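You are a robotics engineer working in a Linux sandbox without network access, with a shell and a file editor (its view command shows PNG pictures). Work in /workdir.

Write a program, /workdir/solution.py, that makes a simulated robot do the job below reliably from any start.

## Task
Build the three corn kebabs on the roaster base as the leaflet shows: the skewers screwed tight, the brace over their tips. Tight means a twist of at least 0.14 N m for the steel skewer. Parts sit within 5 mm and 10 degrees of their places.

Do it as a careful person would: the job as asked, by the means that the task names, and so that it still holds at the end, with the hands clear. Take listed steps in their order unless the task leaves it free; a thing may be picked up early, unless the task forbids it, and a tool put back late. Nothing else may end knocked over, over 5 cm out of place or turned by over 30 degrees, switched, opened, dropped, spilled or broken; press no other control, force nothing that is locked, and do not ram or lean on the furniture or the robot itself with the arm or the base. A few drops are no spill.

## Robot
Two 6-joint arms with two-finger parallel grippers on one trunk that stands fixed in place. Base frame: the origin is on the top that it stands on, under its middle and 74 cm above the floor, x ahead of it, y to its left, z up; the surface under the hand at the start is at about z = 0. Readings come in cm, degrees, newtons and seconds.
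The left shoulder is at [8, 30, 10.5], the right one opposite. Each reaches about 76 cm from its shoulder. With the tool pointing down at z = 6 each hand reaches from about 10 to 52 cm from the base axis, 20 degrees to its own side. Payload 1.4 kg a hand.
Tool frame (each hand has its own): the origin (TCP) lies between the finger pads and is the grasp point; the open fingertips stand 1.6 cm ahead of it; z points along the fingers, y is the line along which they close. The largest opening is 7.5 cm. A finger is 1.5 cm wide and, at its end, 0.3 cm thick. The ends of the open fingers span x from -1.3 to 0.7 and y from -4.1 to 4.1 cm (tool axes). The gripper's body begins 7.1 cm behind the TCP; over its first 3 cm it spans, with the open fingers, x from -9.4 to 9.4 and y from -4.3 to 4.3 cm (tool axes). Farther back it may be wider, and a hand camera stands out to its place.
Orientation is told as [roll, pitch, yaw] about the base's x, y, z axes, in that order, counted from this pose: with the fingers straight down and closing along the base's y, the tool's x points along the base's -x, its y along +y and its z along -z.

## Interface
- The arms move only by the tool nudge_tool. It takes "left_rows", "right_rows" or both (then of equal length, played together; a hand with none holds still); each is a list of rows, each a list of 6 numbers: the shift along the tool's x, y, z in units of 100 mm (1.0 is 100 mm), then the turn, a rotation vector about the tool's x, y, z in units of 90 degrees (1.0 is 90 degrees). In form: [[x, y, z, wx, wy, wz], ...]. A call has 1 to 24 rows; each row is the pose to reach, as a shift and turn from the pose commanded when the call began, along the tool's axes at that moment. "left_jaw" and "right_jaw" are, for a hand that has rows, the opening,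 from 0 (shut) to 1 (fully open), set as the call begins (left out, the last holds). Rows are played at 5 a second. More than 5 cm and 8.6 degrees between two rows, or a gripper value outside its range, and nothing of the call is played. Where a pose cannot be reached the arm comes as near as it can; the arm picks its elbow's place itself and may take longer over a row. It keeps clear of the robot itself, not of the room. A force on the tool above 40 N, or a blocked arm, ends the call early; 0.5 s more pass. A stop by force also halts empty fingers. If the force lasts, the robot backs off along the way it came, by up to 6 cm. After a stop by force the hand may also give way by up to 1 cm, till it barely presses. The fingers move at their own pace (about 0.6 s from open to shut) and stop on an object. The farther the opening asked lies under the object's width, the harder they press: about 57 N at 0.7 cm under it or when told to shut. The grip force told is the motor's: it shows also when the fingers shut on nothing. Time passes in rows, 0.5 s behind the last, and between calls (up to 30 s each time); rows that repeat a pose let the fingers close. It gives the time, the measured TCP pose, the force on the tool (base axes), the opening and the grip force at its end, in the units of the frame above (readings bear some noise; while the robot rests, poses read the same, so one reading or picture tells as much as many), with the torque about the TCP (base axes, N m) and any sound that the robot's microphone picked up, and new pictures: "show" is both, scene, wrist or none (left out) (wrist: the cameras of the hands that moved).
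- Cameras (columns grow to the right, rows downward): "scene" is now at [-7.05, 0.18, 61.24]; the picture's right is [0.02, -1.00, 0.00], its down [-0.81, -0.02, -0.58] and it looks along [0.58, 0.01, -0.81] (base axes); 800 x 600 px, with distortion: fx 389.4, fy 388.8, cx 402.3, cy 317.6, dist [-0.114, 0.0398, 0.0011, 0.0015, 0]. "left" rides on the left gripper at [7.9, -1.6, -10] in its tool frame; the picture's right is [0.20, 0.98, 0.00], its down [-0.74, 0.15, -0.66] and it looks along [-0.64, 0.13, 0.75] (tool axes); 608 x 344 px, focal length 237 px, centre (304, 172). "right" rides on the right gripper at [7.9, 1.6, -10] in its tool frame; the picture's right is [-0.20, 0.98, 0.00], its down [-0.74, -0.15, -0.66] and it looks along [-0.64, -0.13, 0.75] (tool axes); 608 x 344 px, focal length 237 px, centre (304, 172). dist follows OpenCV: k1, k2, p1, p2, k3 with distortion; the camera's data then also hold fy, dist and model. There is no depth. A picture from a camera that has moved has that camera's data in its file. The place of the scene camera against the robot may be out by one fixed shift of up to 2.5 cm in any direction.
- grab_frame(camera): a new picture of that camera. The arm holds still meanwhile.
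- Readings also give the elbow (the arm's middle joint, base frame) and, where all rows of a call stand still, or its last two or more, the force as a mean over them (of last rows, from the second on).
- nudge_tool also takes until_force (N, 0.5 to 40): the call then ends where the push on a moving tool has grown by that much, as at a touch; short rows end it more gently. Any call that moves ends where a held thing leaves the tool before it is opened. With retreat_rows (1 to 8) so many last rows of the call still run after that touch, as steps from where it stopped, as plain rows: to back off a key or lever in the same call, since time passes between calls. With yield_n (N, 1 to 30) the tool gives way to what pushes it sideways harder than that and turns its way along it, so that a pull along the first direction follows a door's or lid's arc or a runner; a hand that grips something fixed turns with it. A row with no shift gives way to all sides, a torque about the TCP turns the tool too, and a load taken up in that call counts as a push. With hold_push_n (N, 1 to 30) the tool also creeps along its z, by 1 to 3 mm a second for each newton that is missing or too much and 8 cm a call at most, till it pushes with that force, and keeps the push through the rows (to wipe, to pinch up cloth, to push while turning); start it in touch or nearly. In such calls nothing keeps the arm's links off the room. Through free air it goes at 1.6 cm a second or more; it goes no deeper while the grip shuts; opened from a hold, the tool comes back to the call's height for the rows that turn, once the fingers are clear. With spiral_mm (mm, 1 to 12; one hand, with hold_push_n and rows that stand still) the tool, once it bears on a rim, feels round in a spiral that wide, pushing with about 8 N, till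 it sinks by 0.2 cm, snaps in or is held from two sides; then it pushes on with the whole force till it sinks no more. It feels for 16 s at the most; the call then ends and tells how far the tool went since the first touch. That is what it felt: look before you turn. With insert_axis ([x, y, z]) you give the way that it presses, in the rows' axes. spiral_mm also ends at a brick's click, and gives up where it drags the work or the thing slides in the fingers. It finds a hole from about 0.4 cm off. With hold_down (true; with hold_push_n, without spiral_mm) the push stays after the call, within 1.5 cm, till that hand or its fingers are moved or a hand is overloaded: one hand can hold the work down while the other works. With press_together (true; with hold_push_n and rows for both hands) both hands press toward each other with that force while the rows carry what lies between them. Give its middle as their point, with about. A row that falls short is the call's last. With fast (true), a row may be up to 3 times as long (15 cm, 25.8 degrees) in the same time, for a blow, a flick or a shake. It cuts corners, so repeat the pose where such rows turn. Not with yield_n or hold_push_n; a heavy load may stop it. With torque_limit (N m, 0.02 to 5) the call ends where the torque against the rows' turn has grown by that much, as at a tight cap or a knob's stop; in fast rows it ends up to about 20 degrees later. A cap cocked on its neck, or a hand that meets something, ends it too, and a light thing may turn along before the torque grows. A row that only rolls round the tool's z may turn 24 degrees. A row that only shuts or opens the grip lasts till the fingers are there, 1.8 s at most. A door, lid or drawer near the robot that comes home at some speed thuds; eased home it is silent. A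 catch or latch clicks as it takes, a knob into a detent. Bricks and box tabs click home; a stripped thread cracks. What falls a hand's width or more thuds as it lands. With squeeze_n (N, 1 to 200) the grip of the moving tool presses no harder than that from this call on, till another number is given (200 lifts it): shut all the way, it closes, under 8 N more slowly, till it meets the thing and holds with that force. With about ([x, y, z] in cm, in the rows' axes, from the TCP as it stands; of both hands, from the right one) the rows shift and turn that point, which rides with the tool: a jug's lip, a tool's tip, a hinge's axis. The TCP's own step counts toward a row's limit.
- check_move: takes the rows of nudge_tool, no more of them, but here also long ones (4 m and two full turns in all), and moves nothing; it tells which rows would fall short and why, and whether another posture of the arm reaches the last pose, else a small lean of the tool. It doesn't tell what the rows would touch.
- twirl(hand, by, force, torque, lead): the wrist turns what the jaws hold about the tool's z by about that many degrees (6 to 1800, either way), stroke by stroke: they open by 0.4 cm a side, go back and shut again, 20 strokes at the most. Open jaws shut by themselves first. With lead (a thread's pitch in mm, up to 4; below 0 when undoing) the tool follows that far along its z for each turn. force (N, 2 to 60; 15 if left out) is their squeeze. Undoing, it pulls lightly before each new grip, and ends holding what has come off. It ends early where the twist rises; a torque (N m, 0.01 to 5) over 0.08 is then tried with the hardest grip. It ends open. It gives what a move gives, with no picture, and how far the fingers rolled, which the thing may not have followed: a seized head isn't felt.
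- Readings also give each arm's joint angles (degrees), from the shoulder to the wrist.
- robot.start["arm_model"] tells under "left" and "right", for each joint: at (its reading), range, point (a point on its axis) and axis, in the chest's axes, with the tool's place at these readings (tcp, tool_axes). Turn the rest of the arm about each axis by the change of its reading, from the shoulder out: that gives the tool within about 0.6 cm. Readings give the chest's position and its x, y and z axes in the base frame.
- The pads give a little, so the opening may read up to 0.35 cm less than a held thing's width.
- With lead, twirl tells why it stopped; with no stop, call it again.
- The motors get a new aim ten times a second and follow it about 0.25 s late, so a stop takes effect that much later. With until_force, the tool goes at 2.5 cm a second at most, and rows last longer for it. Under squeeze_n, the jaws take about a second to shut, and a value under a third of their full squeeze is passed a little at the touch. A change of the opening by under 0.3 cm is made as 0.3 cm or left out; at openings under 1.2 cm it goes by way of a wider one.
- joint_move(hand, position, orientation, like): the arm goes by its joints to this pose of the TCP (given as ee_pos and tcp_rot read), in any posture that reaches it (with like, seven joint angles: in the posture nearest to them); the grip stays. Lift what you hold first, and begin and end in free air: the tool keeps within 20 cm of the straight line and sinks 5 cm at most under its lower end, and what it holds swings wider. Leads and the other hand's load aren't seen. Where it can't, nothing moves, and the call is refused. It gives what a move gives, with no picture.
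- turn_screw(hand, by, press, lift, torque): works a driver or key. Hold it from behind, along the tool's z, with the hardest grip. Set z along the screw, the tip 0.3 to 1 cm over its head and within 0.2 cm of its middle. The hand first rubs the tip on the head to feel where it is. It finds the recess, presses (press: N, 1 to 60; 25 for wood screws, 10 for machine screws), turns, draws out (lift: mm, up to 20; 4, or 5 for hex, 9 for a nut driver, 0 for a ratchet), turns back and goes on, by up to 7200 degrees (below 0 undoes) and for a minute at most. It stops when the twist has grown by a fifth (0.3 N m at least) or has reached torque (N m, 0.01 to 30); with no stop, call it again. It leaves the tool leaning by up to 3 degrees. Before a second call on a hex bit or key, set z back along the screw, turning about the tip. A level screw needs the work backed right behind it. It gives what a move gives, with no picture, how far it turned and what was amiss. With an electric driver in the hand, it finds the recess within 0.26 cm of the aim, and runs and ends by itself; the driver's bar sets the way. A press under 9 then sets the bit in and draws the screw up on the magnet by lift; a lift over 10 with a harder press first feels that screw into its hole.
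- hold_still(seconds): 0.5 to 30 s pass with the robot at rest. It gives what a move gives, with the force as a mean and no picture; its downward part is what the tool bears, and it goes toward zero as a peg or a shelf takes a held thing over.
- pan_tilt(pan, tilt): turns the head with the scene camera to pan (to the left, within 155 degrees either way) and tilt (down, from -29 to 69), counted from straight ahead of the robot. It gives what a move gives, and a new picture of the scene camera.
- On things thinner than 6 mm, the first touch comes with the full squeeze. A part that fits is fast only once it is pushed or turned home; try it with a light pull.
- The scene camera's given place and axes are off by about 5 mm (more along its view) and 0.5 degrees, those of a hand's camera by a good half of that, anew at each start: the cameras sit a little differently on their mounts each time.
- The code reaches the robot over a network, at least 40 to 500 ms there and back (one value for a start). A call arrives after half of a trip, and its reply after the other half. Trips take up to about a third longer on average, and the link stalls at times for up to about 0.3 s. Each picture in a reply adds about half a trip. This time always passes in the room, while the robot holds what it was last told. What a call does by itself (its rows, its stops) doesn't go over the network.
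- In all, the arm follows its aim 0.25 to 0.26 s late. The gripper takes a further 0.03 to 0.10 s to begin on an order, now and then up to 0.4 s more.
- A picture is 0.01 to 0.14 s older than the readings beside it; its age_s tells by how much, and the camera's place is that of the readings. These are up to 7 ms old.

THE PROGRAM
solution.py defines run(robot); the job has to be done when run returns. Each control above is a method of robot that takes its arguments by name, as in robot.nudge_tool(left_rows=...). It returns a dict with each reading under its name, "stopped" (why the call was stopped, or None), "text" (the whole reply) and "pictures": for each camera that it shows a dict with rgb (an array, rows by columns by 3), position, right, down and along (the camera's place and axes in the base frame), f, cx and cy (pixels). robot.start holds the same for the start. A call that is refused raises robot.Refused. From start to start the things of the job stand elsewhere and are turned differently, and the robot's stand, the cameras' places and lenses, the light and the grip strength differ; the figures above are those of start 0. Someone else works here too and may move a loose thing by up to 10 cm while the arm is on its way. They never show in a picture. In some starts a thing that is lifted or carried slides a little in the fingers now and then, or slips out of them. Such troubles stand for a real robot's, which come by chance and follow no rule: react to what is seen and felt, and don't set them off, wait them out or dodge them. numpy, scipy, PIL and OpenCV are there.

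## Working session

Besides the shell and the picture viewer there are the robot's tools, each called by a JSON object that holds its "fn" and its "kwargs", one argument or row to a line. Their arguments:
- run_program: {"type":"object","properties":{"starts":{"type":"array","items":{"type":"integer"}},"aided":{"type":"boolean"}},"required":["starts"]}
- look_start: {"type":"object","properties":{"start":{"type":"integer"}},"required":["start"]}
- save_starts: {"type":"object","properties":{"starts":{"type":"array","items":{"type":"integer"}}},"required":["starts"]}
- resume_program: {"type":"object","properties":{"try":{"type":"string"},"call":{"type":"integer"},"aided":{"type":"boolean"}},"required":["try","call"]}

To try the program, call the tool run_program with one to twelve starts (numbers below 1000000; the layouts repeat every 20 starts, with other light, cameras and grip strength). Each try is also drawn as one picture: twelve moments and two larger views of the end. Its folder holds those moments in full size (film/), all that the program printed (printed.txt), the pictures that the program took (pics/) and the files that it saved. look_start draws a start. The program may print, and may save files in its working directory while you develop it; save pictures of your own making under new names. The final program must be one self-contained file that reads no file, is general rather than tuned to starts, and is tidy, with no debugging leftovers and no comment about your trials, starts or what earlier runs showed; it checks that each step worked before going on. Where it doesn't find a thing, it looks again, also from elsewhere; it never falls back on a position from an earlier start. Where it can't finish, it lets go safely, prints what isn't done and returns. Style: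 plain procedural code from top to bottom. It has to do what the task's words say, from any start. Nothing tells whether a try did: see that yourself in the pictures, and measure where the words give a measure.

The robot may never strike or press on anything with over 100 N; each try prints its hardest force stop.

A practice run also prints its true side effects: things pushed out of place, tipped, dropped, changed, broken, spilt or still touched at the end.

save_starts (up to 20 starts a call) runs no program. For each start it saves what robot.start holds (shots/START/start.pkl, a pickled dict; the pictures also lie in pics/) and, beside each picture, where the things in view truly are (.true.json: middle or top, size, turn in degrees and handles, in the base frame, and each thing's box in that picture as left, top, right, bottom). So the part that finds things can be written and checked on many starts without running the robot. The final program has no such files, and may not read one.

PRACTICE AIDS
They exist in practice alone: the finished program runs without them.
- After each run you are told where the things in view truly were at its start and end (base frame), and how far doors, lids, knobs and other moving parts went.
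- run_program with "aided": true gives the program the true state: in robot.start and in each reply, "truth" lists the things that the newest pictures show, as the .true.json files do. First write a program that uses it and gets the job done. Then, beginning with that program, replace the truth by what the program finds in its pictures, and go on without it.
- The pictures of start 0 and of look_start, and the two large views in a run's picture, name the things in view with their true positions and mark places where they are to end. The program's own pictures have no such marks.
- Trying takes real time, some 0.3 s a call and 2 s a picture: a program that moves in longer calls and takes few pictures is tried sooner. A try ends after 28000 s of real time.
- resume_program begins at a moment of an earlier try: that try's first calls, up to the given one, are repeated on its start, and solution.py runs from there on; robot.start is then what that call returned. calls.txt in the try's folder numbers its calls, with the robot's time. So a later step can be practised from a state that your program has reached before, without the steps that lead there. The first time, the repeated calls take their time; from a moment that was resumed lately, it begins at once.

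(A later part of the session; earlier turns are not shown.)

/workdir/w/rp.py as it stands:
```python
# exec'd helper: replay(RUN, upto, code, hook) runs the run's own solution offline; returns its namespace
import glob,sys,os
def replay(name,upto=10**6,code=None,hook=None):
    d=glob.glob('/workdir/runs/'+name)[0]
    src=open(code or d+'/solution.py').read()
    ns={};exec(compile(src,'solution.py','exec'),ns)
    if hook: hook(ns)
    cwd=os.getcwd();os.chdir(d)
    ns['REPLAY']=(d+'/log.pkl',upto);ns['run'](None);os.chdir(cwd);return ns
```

```bash
cd /workdir && cat src/b_view.py src/e_shapes.py src/h_survey.py
```

```text
# ---------------------------------------------------------------- pictures, and fitting shapes to them

# The right hand's camera and the straight edges of its open gripper, in tool axes.
# The left hand is the mirror image. The first five edges ride with the finger at -y.
CAMERA_EYE = np.array([7.86, 1.63, -10.01])
CAMERA_AXES = turn([-29.499, -36.244, 96.816])
GRIPPER_EDGES = np.array([
    [0.88, -3.90, 0.82, 0.86, -4.32, -1.43], [0.88, -4.41, -1.78, 0.88, -5.74, -4.90],
    [0.84, -5.88, -5.32, 0.84, -5.88, -6.94], [-0.59, -3.72, 1.12, -4.19, -3.72, -3.77],
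    [0.78, -2.62, -6.51, 0.77, -0.68, -6.51], [0.85, 3.92, 0.72, 0.86, 4.29, -1.35],
    [0.84, 4.45, -1.83, 0.88, 5.98, -5.56], [0.84, 6.05, -5.75, 0.86, 6.03, -6.31],
    [-1.02, 3.71, 1.51, -4.97, 3.77, -5.07], [-0.06, 0.24, -7.12, -0.05, 2.78, -7.12]]).reshape(-1, 2, 3)


def box(xs, ys, zs):
    return [[x, y, z] for x in xs for y in ys for z in zs]


# The convex parts of that hand; a finger is given as when it is shut.
FINGER_WAIST = box((-3.6, 0.9), (0, 1.15), (-2.6,))
FINGER_PARTS = [ConvexHull(box((-1.0, 0.9), (0, 0.3), (1.6,)) + FINGER_WAIST),
                ConvexHull(FINGER_WAIST + box((-9.4, 0.9), (0, 2.3), (-5.5, -7.1)))]
BODY_PARTS = [ConvexHull(box((-9.4, 0.9), (-4.3, 4.3), (-6.4, -10.2))),
              ConvexHull(box((-8, -0.8), (-2, 2), (-10, -20)) + box((-6.4, -2.4), (-3.6, 3.6), (-10, -20))),
              ConvexHull(box((6.8, 10), (0.1, 3.3), (-9.1, -12.3))),
              ConvexHull(box((-2,), (-0.2, 0.8), (-11, -12.1)) + box((7,), (1, 2), (-10.8, -11.9)))]


def mirror(hand):
    return np.array([1.0, -SIDE[hand], 1.0])


def camera_on_tool(hand, error):
    flip = mirror(hand)
    return CAMERA_EYE * flip + error[:3], turn(error[3:6]) @ (flip[:, None] * CAMERA_AXES * [flip[1], 1, 1])


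def project(view, points):
    local = (np.asarray(points) - view.eye) @ view.axes
    return local[..., :2] / np.maximum(local[..., 2:], 0.5) * view.f + view.middle


def rays(view, pixels):
    flat = (np.asarray(pixels, float) - view.middle) / view.f
    return unit(np.concatenate([flat, np.ones_like(flat[..., :1])], -1) @ view.axes.T)


def at_height(view, pixels, height):
    ray = rays(view, pixels)
    return view.eye + ray * (height - view.eye[2]) / np.minimum(ray[..., 2:], -1e-3)


def sample(image, pixels):
    """The image's values at an array of pixel places (zero outside)."""
    row = pixels.astype(np.float32).reshape(1, -1, 2)
    values = [cv2.remap(image, row[:, k:k + 30000], None, cv2.INTER_LINEAR) for k in range(0, row.shape[1], 30000)]
    return np.concatenate(values, 1).reshape(pixels.shape[:-1] + image.shape[2:]).astype(np.float32)


def make_view(name, picture, arms):
    """A picture, free of distortion, with the pose of its camera. arms: each hand's joints and opening."""
    rgb, centre = picture["rgb"], np.array([picture["cx"], picture["cy"]]) - 0.5
    frame = np.ones(rgb.shape[:2], np.uint8)
    if picture.get("dist") is not None:
        lens = np.array([[picture["f"], 0, centre[0]], [0, picture["fy"], centre[1]], [0, 0, 1]])
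        plain = np.array([[picture["f"], 0, centre[0]], [0, picture["f"], centre[1]], [0, 0, 1]])
        maps = cv2.initUndistortRectifyMap(lens, np.array(picture["dist"]), None, plain, rgb.shape[1::-1], cv2.CV_32FC1)
        rgb, frame = cv2.remap(rgb, *maps, cv2.INTER_CUBIC), cv2.remap(frame, *maps, cv2.INTER_NEAREST)
    left, _, right = np.linalg.svd(np.array([picture["right"], picture["down"], picture["along"]]).T)
    view = SimpleNamespace(name=name, image=cv2.GaussianBlur(rgb, (0, 0), 0.5), frame=frame, middle=centre, arms=arms,
                           told=(np.array(picture["position"], float), left @ right, picture["f"]))
    place_view(view)
    return view


def variant(view, **changes):
    return SimpleNamespace(**{**vars(view), "free": view.free.copy(), "fields": {}, **changes})


def camera_pose(view, fault, slack=0.0):
    """The eye, axes and focal length of a view, given the faults of its arm or of the head."""
    eye, axes, f = view.told
    if view.name == "scene":
        return eye + fault[:3], turn(fault[3:6]) @ axes, f
    point, tool = true_pose(view.name, view.arms[view.name][0] + slack, fault)
    eye, axes = camera_on_tool(view.name, fault[16:22])
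    return point + tool @ eye, tool @ axes, f * (1 + fault[22])


def hide(view, points):
    """Marks the part of a picture that these points span as covered."""
    cv2.fillConvexPoly(view.free, cv2.convexHull(np.round(project(view, points)).astype(np.int32)), 0)
    view.fields = {}


def place_view(view, slack=0.0):
    """Works out the camera's pose, and which part of its picture the robot does not cover."""
    view.eye, view.axes, view.f = camera_pose(view, S.fault[view.name], slack)
    view.free = view.frame.copy()
    for hand in HANDS if view.name == "scene" else [view.name]:
        q, width = view.arms[hand]
        view.tool = true_pose(hand, q + slack)
        parts = [(part.points + [0, width / 2, 0]) * [1, side, 1] for part in FINGER_PARTS for side in (1, -1)]
        for part in parts + [part.points for part in BODY_PARTS[:4 if view.name == "scene" else 1]]:
            hide(view, view.tool[0] + (part * mirror(hand)) @ view.tool[1].T)
        if view.name == "scene":
            knots = np.vstack([shoulder(hand) * [1, 1, 0], linkage(hand, q)[0][:4], wrist_motor(hand, q)[1]])
            sphere = unit(lattice((1, 1), (1, 1), (1, 1)))
            for ends, radius in zip(zip(knots, knots[1:]), (4.5, 4.2, 3.6, 3.6, 3.2)):
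                hide(view, np.vstack([end + radius * sphere for end in ends]))
    view.free = cv2.erode(view.free, np.ones((3, 3)))


def shows(view, points):
    """Whether the points lie in the part of the picture that is not covered."""
    points = np.reshape(points, (-1, 3))
    return (sample(view.free, project(view, points)) > 0.5) & ((points - view.eye) @ view.axes[:, 2] > 3)


def nearest_views(views, point, count=8):
    """The pictures that show a point largest; the first picture if none shows it."""
    showing = [view for view in views if shows(view, point)[0]] or views[:1]
    return sorted(showing, key=lambda view: norm(view.eye - point) / view.f)[:count]


def rim(centre, axis, radius, eye, part="all", count=16):
    """Points on a circle: all of it, or the arc that is near to or far from the eye."""
    toward = eye - centre - axis * ((eye - centre) @ axis) + 1e-6
    first = unit(toward)
    limit = np.arccos(min(radius / norm(toward), 0.99))
    if part == "all":
        angles = np.linspace(-np.pi, np.pi, 2 * count, endpoint=False)
    elif part == "near":
        angles = np.linspace(-0.9, 0.9, count) * limit
    else:
        angles = np.pi + np.linspace(-0.95, 0.95, count) * (np.pi - limit)
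    return centre + radius * (np.outer(np.cos(angles), first) + np.outer(np.sin(angles), np.cross(axis, first)))


def flanks(foot, axis, radius, low, high, eye, count=6):
    """The two straight outlines of a cylinder."""
    across = unit(np.cross(axis, eye - foot)) * radius
    spine = foot + np.outer(np.linspace(low, high, count), axis)
    return [spine + across, spine - across]


def outline(view, shape, x):
    """The pixels of a shape's curves, their normals and where each curve ends."""
    curves = [project(view, curve) for curve in shape(x, view)]
    normals = [unit(np.gradient(curve, axis=0)[:, ::-1] * [1, -1]) for curve in curves]
    return np.vstack(curves), np.vstack(normals), np.cumsum([len(curve) for curve in curves])


def nearest_edges(view, shape, x, span):
    """For each point of the outline, the edge of the picture across it, and that edge's weight."""
    pixels, normals, ends = outline(view, shape, x)
    steps = np.arange(-span - 1, span + 1.01, 0.5)
    places = pixels[:, None] + steps[:, None] * normals[:, None]
    profiles = sample(view.image, places)
    slopes = np.split(profiles[:, 2:] - profiles[:, :-2], ends[:-1])
    slopes = np.vstack([cv2.blur(part, (1, 3), borderType=cv2.BORDER_REPLICATE) for part in slopes])
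    slopes = np.linalg.norm(slopes, axis=2)
    crests = (slopes[:, 1:-1] >= slopes[:, 2:]) & (slopes[:, 1:-1] >= slopes[:, :-2])
    best = (crests * np.sqrt(slopes[:, 1:-1]) * np.exp(-0.5 * (steps[2:-2] / span) ** 2)).argmax(1)
    before, top, after = (slopes[np.arange(len(best)), best + k] for k in range(3))
    offsets = steps[best + 2] + 0.25 * np.clip((before - after) / (before - 2 * top + after - 1e-6), -2, 2)
    seen = sample(view.free, places).min(1) > 0.99
    return pixels + offsets[:, None] * normals, normals, seen * crests.any(1) * np.clip((top - 3) / 12, 0, 1), seen


def fit(views, shape, start, spread, spans=(4, 3, 2, 1.5), prior=None):
    """The parameters that lay a shape's curves on the pictures' edges, and the share that then lies on one."""
    x, spread = np.array(start, float), np.array(spread, float)
    prior = x.copy() if prior is None else prior
    loose = np.flatnonzero(spread)
    for span in spans:
        targets, normals, weights, seen = map(np.concatenate, zip(*[nearest_edges(v, shape, x, span) for v in views]))
        trials = np.vstack([x, x + 0.01 * np.diag(spread)[loose]])
        pixels = np.array([np.vstack([project(v, np.vstack(shape(trial, v))) for v in views]) for trial in trials])
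        slope = ((pixels[1:] - pixels[0]) * normals).sum(2).T * 100
        gap = ((targets - pixels[0]) * normals).sum(1)
        step = np.zeros(len(loose))
        for _ in range(4):
            weighted = slope.T * weights / (1 + ((gap - slope @ step) * 3 / span) ** 2)
            step = np.linalg.solve(weighted @ slope + np.eye(len(loose)),
                                   weighted @ gap - (x - prior)[loose] / spread[loose])
        x[loose] += step * spread[loose]
    return x, float((weights * (abs(gap - slope @ step) < 0.8)).sum() / max(seen.sum(), 0.2 * len(seen)))


def edge_field(view, blur):
    """The direction of the edges near each pixel (as a doubled angle), of length 1000 at a clear edge."""
    if blur not in view.fields:
        gx, gy = cv2.Sobel(view.image, cv2.CV_32F, 1, 0) / 8, cv2.Sobel(view.image, cv2.CV_32F, 0, 1) / 8
        xx, xy, yy = (gx * gx).sum(2), (gx * gy).sum(2), (gy * gy).sum(2)
        field = np.dstack([xx - yy, 2 * xy]) * (view.free / (xx + yy + 60))[..., None]
        view.fields = {blur: (cv2.GaussianBlur(field, (0, 0), blur) * 1000).astype(np.int16)}
    return view.fields[blur]


def along_edges(view, pixels, directions, blur):
    """From 1 where an edge runs in the given direction to -1 where one runs across it."""
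    field, (u, v) = sample(edge_field(view, blur), pixels) / 1000, np.moveaxis(unit(directions), -1, 0)
    return field[..., 0] * (v * v - u * u) - field[..., 1] * 2 * u * v


def lie_along(views, points, tangents, blur):
    """How well each row of points, with its tangents, lies along the pictures' edges."""
    total = 0
    for view in views:
        pixels = project(view, points)
        total = total + along_edges(view, pixels, project(view, points + 0.05 * tangents) - pixels, blur).mean(-1)
    return total / len(views)


def lattice(*ranges):
    """All combinations of offsets; a range is (reach, step), or 0 for none."""
    axes = [np.arange(-r[0], r[0] + 1e-6, r[1]) if r else [0.0] for r in ranges]
    return np.stack(np.meshgrid(*axes, indexing="ij"), -1).reshape(-1, len(ranges))


def match(views, shape, x, offsets, blur=1.0):
    """How well the shape lies along edges at each of these small changes of its parameters."""
    x, used, total = np.array(x, float), np.flatnonzero(offsets.any(0)), 0
    for view in views:
        pixels, normals, _ = outline(view, shape, x)
        slope = [project(view, np.vstack(shape(x + 0.01 * np.eye(len(x))[k], view))) - pixels for k in used]
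        places = pixels + np.tensordot(offsets[:, used], np.array(slope).reshape(len(used), len(pixels), 2) * 100, 1)
        total = total + along_edges(view, places, normals[:, ::-1] * [1, -1], blur).mean(1)
    return total / len(views)


def search(views, shape, x, offsets, blur=1.0):
    batches = np.array_split(offsets, len(offsets) // 3000 + 1)
    scores = np.concatenate([match(views, shape, x, batch, blur) for batch in batches])
    return x + offsets[scores.argmax()], float(scores.max())


# ---------------------------------------------------------------- the parts' shapes
# A part's place is six numbers: the middle of its underside, its lean toward x and y, and its yaw.

BOARD = 1.2
BASE_RADIUS, FLOOR, RIM_TOP, STUD_CIRCLE, BOSS_TOP, STUD_TOP = 9.95, 0.55, 1.8, 5.2, 1.27, 2.25
SKEWER, NUT_RADIUS, NUT_HEIGHT, ROD = 13.5, 1.29, 1.95, 0.2
PLATE, KNOB_RADIUS, KNOB_LOW, KNOB_TOP = 0.35, 1.2, 2.3, 4.0
ROUNDS = {"corn": (2.3, 2.2), "zucchini": (1.92, 1.8), "sausage": (1.53, 2.0)}  # radius and height
HOLE = 0.32
LAYERS = ("corn", "zucchini", "sausage", "corn")
PARTS = [kind for kind in ("skewer", *LAYERS) for _ in range(3)] + ["brace"]  # in the leaflet's order
HEIGHTS = {"skewer": NUT_HEIGHT, "brace": 0, **{kind: height for kind, (_, height) in ROUNDS.items()}}


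def axes_of(x):
    return turn([-x[4], x[3], 0]) @ about(2, x[5])


def axis_of(x):
    angle = np.hypot(x[3], x[4]) / 180
    return np.array([*np.radians(x[3:5]) * np.sinc(angle), np.cos(np.pi * angle)])


def lies(x):
    return bool(axis_of(x)[2] < 0.5)


def place_along(point, axis):
    return np.r_[point, unit(axis[:2]) * np.degrees(np.arccos(np.clip(axis[2], -1, 1))), 0]


def place_of(point, axes):
    x = place_along(point, axes[:, 2])
    return np.r_[x[:5], bearing(axes_of(x).T @ axes[:, 0])]


def arc(radius, first=-180, last=165, count=24):
    return radius * np.array([heading(angle) for angle in np.linspace(first, last, count)])


def facing(x, height, eye):
    """The foot and axis of a cylinder at x, with the end that faces the eye as its top."""
    foot, axis = x[:3], axis_of(x)
    return (foot + height * axis, -axis) if (eye - foot) @ axis < height / 2 else (foot, axis)


def cylinder(foot, axis, radius, height, eye, bevel=0.0):
    return [rim(foot + axis * height, axis, radius - bevel, eye, "far"), rim(foot, axis, radius - bevel, eye, "near"),
            *flanks(foot, axis, radius, 0.2, height - 0.2, eye, 4)]


def rod_shape(x, view, low=NUT_HEIGHT + 1.2):
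    axis = axis_of(x)
    across, taper = unit(np.cross(axis, view.eye - x[:3])), np.linspace(0.15, 0.9, 4)[:, None]
    tip = [x[:3] + axis * (SKEWER - 0.8 + 0.8 * taper) + side * across * (ROD - 0.15 * taper) for side in (1, -1)]
    return flanks(x[:3], axis, ROD, low, SKEWER - 1, view.eye, 16) + tip


def skewer_shape(x, view):
    foot, axis = facing(x, NUT_HEIGHT, view.eye)
    edge = rim(foot + (NUT_HEIGHT - 0.09) * axis, axis, NUT_RADIUS, view.eye, "near")
    return cylinder(foot, axis, NUT_RADIUS + 0.01, NUT_HEIGHT, view.eye, 0.03) + [edge] + rod_shape(x, view)


def studs(x):
    return np.array([x[:3] + STUD_CIRCLE * heading(x[5] + 120 * k) for k in range(3)])


def stack_top(stack):
    return BOSS_TOP + sum(HEIGHTS[kind] for kind in stack)


def seat(kind, k, below):
    """The place of a part on stud k over the given ones. The brace counts as being on any one stud."""
    foot = S.base[:3] if kind == "brace" else studs(S.base)[k]
    return np.r_[foot + stack_top(below) * UP, S.base[3:]]


def built():
    return [SimpleNamespace(kind=kind, x=seat(kind, k, stack[:layer]))
            for k, stack in enumerate(S.stacks) for layer, kind in enumerate(stack)]


def base_shape(x, view):
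    top, eye = x[:3] + RIM_TOP * UP, view.eye
    curves = [rim(top, UP, BASE_RADIUS, eye, "far", 40), rim(top, UP, 9.5, eye, "all", 30)]
    for foot, stack in zip(studs(x), S.stacks):
        if not stack:
            curves += [rim(foot + BOSS_TOP * UP, UP, 1.4, eye, "all", 12),
                       rim(foot + 0.5 * UP, UP, 1.4, eye, "near", 10),
                       rim(foot + STUD_TOP * UP, UP, 0.3, eye, "far", 6), *flanks(foot, UP, 0.3, 1.5, 2.1, eye, 3)]
        else:
            curves += rod_shape(np.r_[foot + BOSS_TOP * UP, 0, 0, 0], view, stack_top(stack) + 0.5)
    return curves


def round_shape(kind):
    radius, height = ROUNDS[kind]

    def shape(x, view):
        foot, axis = facing(x, height, view.eye)
        face = foot + height * axis
        curves = cylinder(foot, axis, radius, height, view.eye, 0.15 if kind == "corn" else 0)
        curves.append(rim(face, axis, HOLE, view.eye, "all", 10))
        return curves if kind == "corn" else curves + [rim(face, axis, radius - 0.04, view.eye, "near")]
    return shape


BRACE_ARM = [arc(1.05, -135, 135, 12) + [STUD_CIRCLE, 0, 0], arc(0.4, -180, 150, 12) + [STUD_CIRCLE, 0, 0],
             np.linspace([1.9, 0.6, 0], [4.1, 0.6, 0], 6), np.linspace([1.9, -0.6, 0], [4.1, -0.6, 0], 6)]
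BRACE_PLATE = [curve @ about(2, 120 * k) + PLATE * UP for k in range(3) for curve in BRACE_ARM]


def brace_shape(x, view):
    axes = axes_of(x)
    knob = flanks(x[:3], axes[:, 2], KNOB_RADIUS, KNOB_LOW + 0.2, KNOB_TOP - 0.5, view.eye)
    return [x[:3] + curve @ axes.T for curve in BRACE_PLATE] + knob


SHAPES = {"skewer": skewer_shape, "brace": brace_shape, **{kind: round_shape(kind) for kind in ROUNDS}}

# ---------------------------------------------------------------- looking over the table

# Where a hand looks from: bearing (inward) and distance from its foot, height, yaw (inward) and pitch.
REST = (-10, 24, 20, 0, 20)
SURVEY = [(-35, 24, 16, 0, 0), (-35, 34, 20, 10, 22), (-20, 26, 17, -70, 10), (-15, 16, 12.5, 0, -15),
          (0, 23, 16.5, 0, 0), (0, 33, 20, 0, 20), (15, 37, 20.5, -40, 30), (10, 25, 17, 80, 15),
          (25, 42, 20.5, 20, 35), (30, 30, 26, -20, 30), (42, 40, 20, -25, 32), (47, 33, 18.5, 30, 18),
          (35, 25, 16, -60, 0), (50, 17, 12.5, 10, -12)]


def stance(hand, swing, reach, height, yaw, pitch):
    swing, yaw = -SIDE[hand] * swing, -SIDE[hand] * yaw
    point = shoulder(hand) * [1, 1, 0] + reach * heading(swing) + height * UP
    return joints_for(hand, point, tool_axes(swing + yaw, pitch), USUAL_FAULT)


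def rising(hand, point, axes, height):
    """A path straight up; the fingers swing outward as far as the wrist needs it."""
    path, outward = [], bearing(point - shoulder(hand))
    for z in np.linspace(point[2], height, int(abs(height - point[2])) + 2)[1:]:
        for _ in range(40):
            q = joints_for(hand, np.r_[point[:2], z], axes)
            if q[3] < JOINT_HIGH[3] - 2:
                break
            axes = turn(2 * heading(outward - 90)) @ axes
        path.append(q)
    return path


def survey():
    """Pictures from many postures of both arms, and from the head with the arms here and there."""
    for hand in HANDS:
        follow(hand, rising(hand, *goal(hand), 20), step=2.5)
        follow(hand, [stance(hand, *REST)])
        anchor(hand)
    views = [look("scene")]
    for hand in HANDS:
        for number, place in enumerate(SURVEY + [REST]):
            follow(hand, [stance(hand, *place)], step=4.5)
            views.append(look(hand))
            if number in (1, 12):
                views.append(look("scene"))
    return views


def survey_again():
    """Pictures from new postures near the first ones, as far as they are clear of what now stands on the table."""
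    views = [look("scene")]
    for hand in HANDS:
        room = obstacles(hand)
        for place in SURVEY:
            postures = (stance(hand, *S.chance.normal(place, [3, 1.5, 1, 12, 3])) for _ in range(12))
            for q in islice((q for q in postures if joint_room(q) > 2 and clearance(hand, q, FULL_OPEN, room) > 1.5
                             and allowed(hand, [q])), 1):
                travel(hand, q, FULL_OPEN)
                views.append(look(hand))
        rest(hand)
    return views
```

```bash
cd /workdir && cat w/off.py w/t63.py w/t64.py w/t65.py w/t67.py; ps aux | grep python | head
```

```text
# offline: views from the pictures of a run of the final build
import glob,json,os,pickle,sys,numpy as np
from PIL import Image
src='\n'.join(open(f).read() for f in sorted(glob.glob(os.environ.get('SRC','/workdir/src')+'/[a-z]_*.py')))
exec(''.join(l for l in src.splitlines(True) if '#dev' not in l))
def open_run(run,K):
    st=pickle.load(open(f'/workdir/shots/{K}/start.pkl','rb'))
    begin(SimpleNamespace(start=st)); S.mount={}
    for h in HANDS:
        p=st['pictures'][h]; c=np.array([p['right'],p['down'],p['along']]).T; t,a=told_pose(h)
        S.mount[h]=(a.T@(np.array(p['position'])-t),a.T@c)
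    S.files=sorted((int(os.path.basename(f).split('_')[0]),os.path.basename(f)[:-4].split('_')[1],f) for f in glob.glob(f'/workdir/runs/{run}_start{K}/pics/*.png'))
    tr=[]
    for f in glob.glob(f'/workdir/shots/{K}/pics/*.true.json'):
        j=json.load(open(f)); j=j if isinstance(j,list) else j.get('things',j)
        for t in j:
            if not any(t['name']==u['name'] and norm(np.array(t['centre'])-u['centre'])<.5 for u in tr): tr.append(t)
    S.truth=tr
def views_of(lo,hi,rest_scene=False):
    arms={h:(stance(h,*REST),FULL_OPEN) for h in HANDS}; out=[]
    for n,name,f in S.files:
        if not lo<=n<=hi: continue
        p=json.load(open(f[:-4]+'.json')); p['rgb']=np.array(Image.open(f).convert('RGB'))
        if name!='scene':
            c=np.array([p['right'],p['down'],p['along']]).T; u,_,v=np.linalg.svd(c@S.mount[name][1].T); a=u@v
            arms={**arms,name:(inverse(name,np.array(p['position'])-a@S.mount[name][0],a),FULL_OPEN)}
        out.append(make_view(name,p,arms)); out[-1].n=n
    return out
def first_survey():
    fs=[n for n,_,_ in S.files if n>0][:35]
    return views_of(fs[0],fs[-1])
def resurveys():
    fs=S.files[38:]; out=[]
    for i,(n,name,f) in enumerate(fs):
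        if name=='scene':
            run=[]
            for m,nm,_ in fs[i+1:]:
                if nm=='scene' or (run and nm=='left' and run[-1][1]=='right'): break
                run.append((m,nm))
            L=sum(nm=='left' for _,nm in run)
            if L>=10 and len(run)-L>=10: out.append((n,run[min(len(run),L+14)-1][0]))
    return out
def goto(n,hand,width):
    """Makes the readings those of wrist picture n, and look() give the pictures from there on."""
    f=next(f for m,_,f in S.files if m==n); p=json.load(open(f[:-4]+'.json'))
    c=np.array([p['right'],p['down'],p['along']]).T; u,_,v=np.linalg.svd(c@S.mount[hand][1].T); a=u@v
    other=HANDS[1-HANDS.index(hand)]; t,b=forward(other,stance(other,*REST))
    S.reply={**S.reply,hand+'_ee_pos':np.array(p['position'])-a@S.mount[hand][0],hand+'_tcp_rot':Rotation.from_matrix(a@TOOL_DOWN.T).as_euler('xyz',degrees=True),hand+'_width':width,
      other+'_ee_pos':t,other+'_tcp_rot':Rotation.from_matrix(b@TOOL_DOWN.T).as_euler('xyz',degrees=True),other+'_width':7.5}
    def grab_frame(camera):
        f=next(f for m,name,f in S.files if m>=n and name==camera); p=json.load(open(f[:-4]+'.json')); p['rgb']=np.array(Image.open(f).convert('RGB'))
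        return {'pictures':{camera:p}}
    S.robot=SimpleNamespace(grab_frame=grab_frame)
def draw(v,curves,box,scale,text='',gamma=.6):
    a=v.image[box[1]:box[3],box[0]:box[2]].astype(float); a=cv2.resize((255*(a/255)**gamma).astype(np.uint8),None,fx=scale,fy=scale,interpolation=cv2.INTER_CUBIC)
    for cs,col in curves:
        for p in project(v,np.vstack(cs)): cv2.circle(a,tuple(int(round(t)) for t in (p+.5-box[:2])*scale-.5),1,col,-1)
    cv2.putText(a,text,(3,15),0,.5,(255,0,255),1); return a
def montage(ims,cols,f='/workdir/w/o.png'):
    while len(ims)%cols: ims.append(ims[0]*0)
    Image.fromarray(np.vstack([np.hstack(ims[i:i+cols]) for i in range(0,len(ims),cols)])).save(f)
exec(open('/workdir/w/off.py').read())
np.set_printoptions(precision=2,suppress=True,linewidth=200)
K='69'; open_run('027',K); S.fault,S.base,S.boards,S.fixed,S.loose,S.spots,S.clutter=pickle.load(open(f'/workdir/w/cal/F{K}.pkl','rb'))
S.stacks[0]=['skewer']; h='right'
part=min((p for p in S.loose if p.kind=='skewer'),key=lambda p:abs(p.x[1]+21))
goto(207,h,2.0); x=sight(look(h),'skewer',part.x); print(x)
goto(212,h,.35); part.girth=.4; S.held[h]=part; across=pose(h)[1][:,1]
part.slip,part.gripped=np.zeros(6),grasp_on(h,x+np.r_[across*(across@(pose(h)[0]-x[:3])),0,0,0])
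ims=[]; fs=fit_slip; last=[]
def fit_slip(*a):
    r=fs(*a); last.append(r[1]); return r
for n in (212,214,216,221,230,237,241,249,259,267,278):
    goto(n,h,.35); last.clear()
    if any(m==n+1 and nm=='scene' for m,nm,_ in S.files): x,top,yaw=see_site(h,1); w='site'
    else: x=see_held(h,look(h)); w='held'
    print(n,w,'slip',part.slip,'share',np.array(last),'x',x,'miss',x[:3]-top if n>214 else '',S.base)
    v=look(h); ims.append(draw(v,[(SHAPES['skewer'](x,v),(0,255,0))]+([(base_shape(S.base,v),(255,0,0))] if n>214 else []),np.array([220,0,380,180]),2.5,str(n)))
montage(ims,4)
exec(open('/workdir/w/off.py').read())
np.set_printoptions(precision=2,suppress=True,linewidth=200)
K='69'; open_run('027',K); S.fault,S.base,S.boards,S.fixed,S.loose,S.spots,S.clutter=pickle.load(open(f'/workdir/w/cal/F{K}.pkl','rb'))
S.stacks[0]=['skewer']; h='right'
part=min((p for p in S.loose if p.kind=='skewer'),key=lambda p:abs(p.x[1]+21))
goto(207,h,2.0); x=sight(look(h),'skewer',part.x); print(x)
goto(212,h,.35); part.girth=.4; S.held[h]=part; across=pose(h)[1][:,1]
part.slip,part.gripped=np.zeros(6),grasp_on(h,x+np.r_[across*(across@(pose(h)[0]-x[:3])),0,0,0])
ims=[]
shape=lambda slip,view:SHAPES['skewer'](held_place(h,slip),view)
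for n in (241,249,259,267,278):
    goto(n,h,.35); v=on_held(look(h),part); R=[]
    for slide in np.arange(-2.4,1.3,.3):
        for ang in range(-42,43,3):
            g,sc=search([v],shape,np.r_[0,0,slide,0,ang,0],lattice(0,0,(.15,.05),0,(1.5,.75),0),1.5); R.append((sc,g))
    R.sort(key=lambda r:-r[0]); F=[(fit([v],shape,g,SLIP_SPREAD*[2,1,1,1,2,1],prior=np.zeros(6)),sc,g) for sc,g in R[:8]]
    F.sort(key=lambda f:-f[0][1])
    for (sl,sh),sc,g in F[:3]: print(n,'from',g[[2,4]],'%.2f'%sc,'->',sl,'%.2f'%sh,held_place(h,sl))
    ims.append(draw(v,[(shape(F[0][0][0],v),(0,255,0))],np.array([220,0,380,280]),2,str(n)))
montage(ims,5)
exec(open('/workdir/w/t64.py').read().split('for n in')[0])
for n in (241,249,259,267,278):
    goto(n,h,.35); v=on_held(look(h),part); R=[]
    for a in np.arange(-1.5,1.6,.5):
      for slide in np.arange(-2.4,1.3,.6):
        for ang in range(-36,37,6):
            g,sc=search([v],shape,np.r_[a,0,slide,0,ang,0],lattice(0,0,(.3,.06),0,(3,.75),0),1.5); R.append((sc,g))
    R.sort(key=lambda r:-r[0]); F=[(fit([v],shape,g,[.7,.08,1,2,20,3],prior=np.zeros(6)),sc,g) for sc,g in R[:12]]
    F.sort(key=lambda f:-f[0][1])
    for (sl,sh),sc,g in F[:3]: print(n,'from',g[[0,2,4]],'%.2f'%sc,'->',sl,'%.2f'%sh,held_place(h,sl))
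    ims.append(draw(v,[(shape(F[0][0][0],v),(0,255,0))],np.array([220,0,380,280]),2,str(n)))
    print('    pose',pose(h)[0],pose(h)[1][:,2], 'pad',pose(h)[0]+pose(h)[1]@PAD)
montage(ims,5)
exec(open('/workdir/w/off.py').read())
np.set_printoptions(precision=2,suppress=True,linewidth=200)
K='69'; open_run('027',K); J=pickle.load(open(f'/workdir/w/cal/J{K}.pkl','rb'))
S.fault,S.base,S.boards,S.fixed,S.loose,S.spots,S.clutter=[J[k] for k in('fault','base','boards','fixed','loose','left','clutter')]
S.stacks[0]=['skewer']; S.loose=[p for p in S.loose if p.kind!='skewer' or p.x[1]<-25]
V=views_of(288,351); map_parts(V); print([(p.x,round(p.merit,2)) for p in S.loose if p.kind=='skewer'])
c=np.array([33.,9.,1.]); near=nearest_views(V,c+UP,8)
best=max((part_at(near,'skewer',np.r_[search(near,SHAPES['skewer'],np.r_[c,l],lattice((1.5,.15),(1.5,.15),(.4,.2),0,0,0))[0]]) for l in np.vstack([np.zeros(3),arc(6,0,300,6),arc(12,0,330,12),arc(18,0,330,12)])),key=lambda p:p.merit); print(best)
ims=[]
for v in near:
    px=project(v,best.x[None,:3]+3*UP)[0].astype(int); b=np.clip(px-70,0,[v.image.shape[1]-140,v.image.shape[0]-140]); ims.append(draw(v,[(SHAPES['skewer'](best.x,v),(0,255,0))],np.r_[b,b+140],2.5,str(v.n)))
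montage(ims,4)
allowed_loosely=lambda *a,**k:True; allowed=lambda *a,**k:True
S.loose=[p for p in S.loose if norm(p.x[:2]-c[:2])>3]+[best]
print('plan',next(plans_for([best],site_for('skewer',1)),None))
agent    19713  0.0  0.0   4320  2672 ?        S    18:19   0:00 grep python
```

```bash
cd /workdir && ls w/cal | head -300 | tr '\n' ' '; cat w/dump1.py; cat w/t66.py; cat w/t62.py; ls runs | tr '\n' ' '
```

```text
0.pkl 1.pkl 10.pkl 11.pkl 12.pkl 13.pkl 14.pkl 15.pkl 16.pkl 17.pkl 18.pkl 19.pkl 2.pkl 4.pkl 5.pkl 6.pkl 7.pkl 8.pkl 9.pkl D12_88.pkl D1_92.pkl D7_189.pkl D7_309.pkl D8_316.pkl F55.pkl F56.pkl F57.pkl F58.pkl F59.pkl F60.pkl F61.pkl F62.pkl F64.pkl F65.pkl F66.pkl F67.pkl F69.pkl G49.pkl G69.pkl H015_start0.pkl H015_start1.pkl H015_start2.pkl H015_start5.pkl H016_start0.pkl H016_start2.pkl H016_start5.pkl H017_start0.pkl H017_start1.pkl H017_start12.pkl H017_start18.pkl H017_start2.pkl H017_start5.pkl H017_start7.pkl J20.pkl J21.pkl J24.pkl J25.pkl J26.pkl J27.pkl J28.pkl J29.pkl J30.pkl J31.pkl J32.pkl J33.pkl J34.pkl J35.pkl J36.pkl J37.pkl J38.pkl J39.pkl J40.pkl J41.pkl J42.pkl J49.pkl J50.pkl J51.pkl J52.pkl J53.pkl J54.pkl J55.pkl J56.pkl J57.pkl J58.pkl J59.pkl J60.pkl J67.pkl J68.pkl J69.pkl J70.pkl J71.pkl J72.pkl J73.pkl J74.pkl J79.pkl J80.pkl J84.pkl J85.pkl J87.pkl L_019_start25_1.pkl L_019_start25_2.pkl L_019_start25_3.pkl M0.pkl M1.pkl M10.pkl M11.pkl M12.pkl M13.pkl M14.pkl M15.pkl M16.pkl M17.pkl M18.pkl M19.pkl M2.pkl M4.pkl M5.pkl M6.pkl M7.pkl M8.pkl M9.pkl P0.pkl P1.pkl P10.pkl P11.pkl P12.pkl P13.pkl P14.pkl P15.pkl P16.pkl P17.pkl P18.pkl P19.pkl P2.pkl P4.pkl P5.pkl P6.pkl P7.pkl P8.pkl P9.pkl T0.pkl T1.pkl T10.pkl T11.pkl T12.pkl T13.pkl T14.pkl T15.pkl T16.pkl T17.pkl T18.pkl T19.pkl T2.pkl T4.pkl T5.pkl T6.pkl T7.pkl T8.pkl T9.pkl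 an0.pkl an1.pkl an10.pkl an11.pkl an12.pkl an13.pkl an14.pkl an15.pkl an16.pkl an2.pkl an4.pkl an5.pkl an6.pkl an7.pkl an8.pkl an9.pkl calls.pkl lag.npy lying.pkl tr0.pkl tr1.pkl tr10.pkl tr11.pkl tr12.pkl tr13.pkl tr14.pkl tr15.pkl tr16.pkl tr2.pkl tr4.pkl tr5.pkl tr6.pkl tr7.pkl tr8.pkl tr9.pkl exec(open('/workdir/w/rp.py').read())
import pickle,copy
for name in sys.argv[1:]:
    out=[]
    def hook(ns):
        S=ns['S'];old=ns['see_held'];olds=ns['sight'];oldm=ns['map_table']
        def st(**kw):
            n=S.robot.n
            out.append(dict(n=n,both=S.robot.old[n][1].get('camera')=='scene',state=copy.deepcopy({k:getattr(S,k,None) for k in('fault','base','base0','stacks','held','loose','boards','fixed','goal','command')}),reply={k:v for k,v in S.reply.items() if k!='pictures'},caller=sys._getframe(2).f_code.co_name,**kw))
        def see_held(hand,view): st(what='held',hand=hand);return old(hand,view)
        def sight(view,kind,x,reach=.5): st(what='sight',hand=view.name,kind=kind,x=x.copy());return olds(view,kind,x,reach)
        def map_table(v): oldm(v);S.base0=S.base.copy()
        ns.update(see_held=see_held,sight=sight,map_table=map_table)
    ns=replay(name,hook=hook)
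    pickle.dump(out,open('/workdir/w/cal/H%s.pkl'%name,'wb'));print(name,len(out),ns['NOTES'][-2][-80:])
import pickle,glob,re,numpy as np
from types import SimpleNamespace
np.set_printoptions(precision=1,suppress=True,linewidth=200)
R=sorted(((int(re.search(r'J(\d+)',f)[1])) for f in glob.glob('/workdir/w/cal/J*.pkl')),key=lambda k:(k%20,k))
for K in R:
    J=pickle.load(open(f'/workdir/w/cal/J{K}.pkl','rb')); F=J['fixed'][J['fixed'][:,3]==2]
    print('%2d %2d'%(K%20,K),'leaf',F[:,:3].mean(0),'boards',*J['boards'],'clut',len(J['clutter']),'parts',len(J['loose']))
exec(open('/workdir/w/off.py').read())
import os
for a in sys.argv[1:]:
    run,K=a.split(':'); f=f'/workdir/w/cal/J{K}.pkl'
    if os.path.exists(f): continue
    open_run(run,K); V=first_survey(); calibrate(V); spots=S.spots.copy(); map_table(V)
    for v in V: v.fields={}
    pickle.dump(dict(fault=S.fault,base=S.base,spots=spots,left=S.spots,scene=[v for v in V if v.name=='scene'],boards=S.boards,fixed=S.fixed,clutter=S.clutter,loose=S.loose),open(f,'wb'))
002_start0 003_start0 004_start0 005_start0 006_start0 007_start0 008_start0 009_start0 010_start0 010_start1 010_start2 010_start4 011_start10 011_start11 011_start12 011_start13 011_start14 011_start15 011_start16 011_start5 011_start6 011_start7 011_start8 011_start9 012_start17 012_start18 012_start19 013_start0 013_start1 013_start2 014_start0 014_start5 014_start9 015_start0 015_start1 015_start2 015_start5 016_start0 016_start1 016_start2 016_start5 017_start0 017_start1 017_start12 017_start18 017_start2 017_start5 017_start7 018_start24 018_start26 018_start28 018_start29 018_start30 018_start31 018_start33 018_start34 019_start20 019_start21 019_start25 019_start27 019_start32 019_start35 019_start36 019_start37 019_start38 019_start39 019_start49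 019_start54 020_start0 020_start1 020_start10 020_start12 020_start2 020_start4 020_start6 020_start7 020_start8 020_start9 021_start0 021_start1 021_start12 021_start2 021_start4 021_start7 021_start8 021_start9 022_start25 022_start40 022_start41 022_start42 022_start44 022_start46 022_start47 022_start48 022_start50 022_start51 022_start52 022_start53 023_start55 023_start56 023_start57 023_start58 023_start59 023_start60 023_start61 023_start62 023_start64 023_start65 023_start66 023_start67 027_start68 027_start69 027_start70 027_start71 027_start72 027_start73 027_start74 027_start79 027_start80 027_start84 027_start85 027_start87 
```

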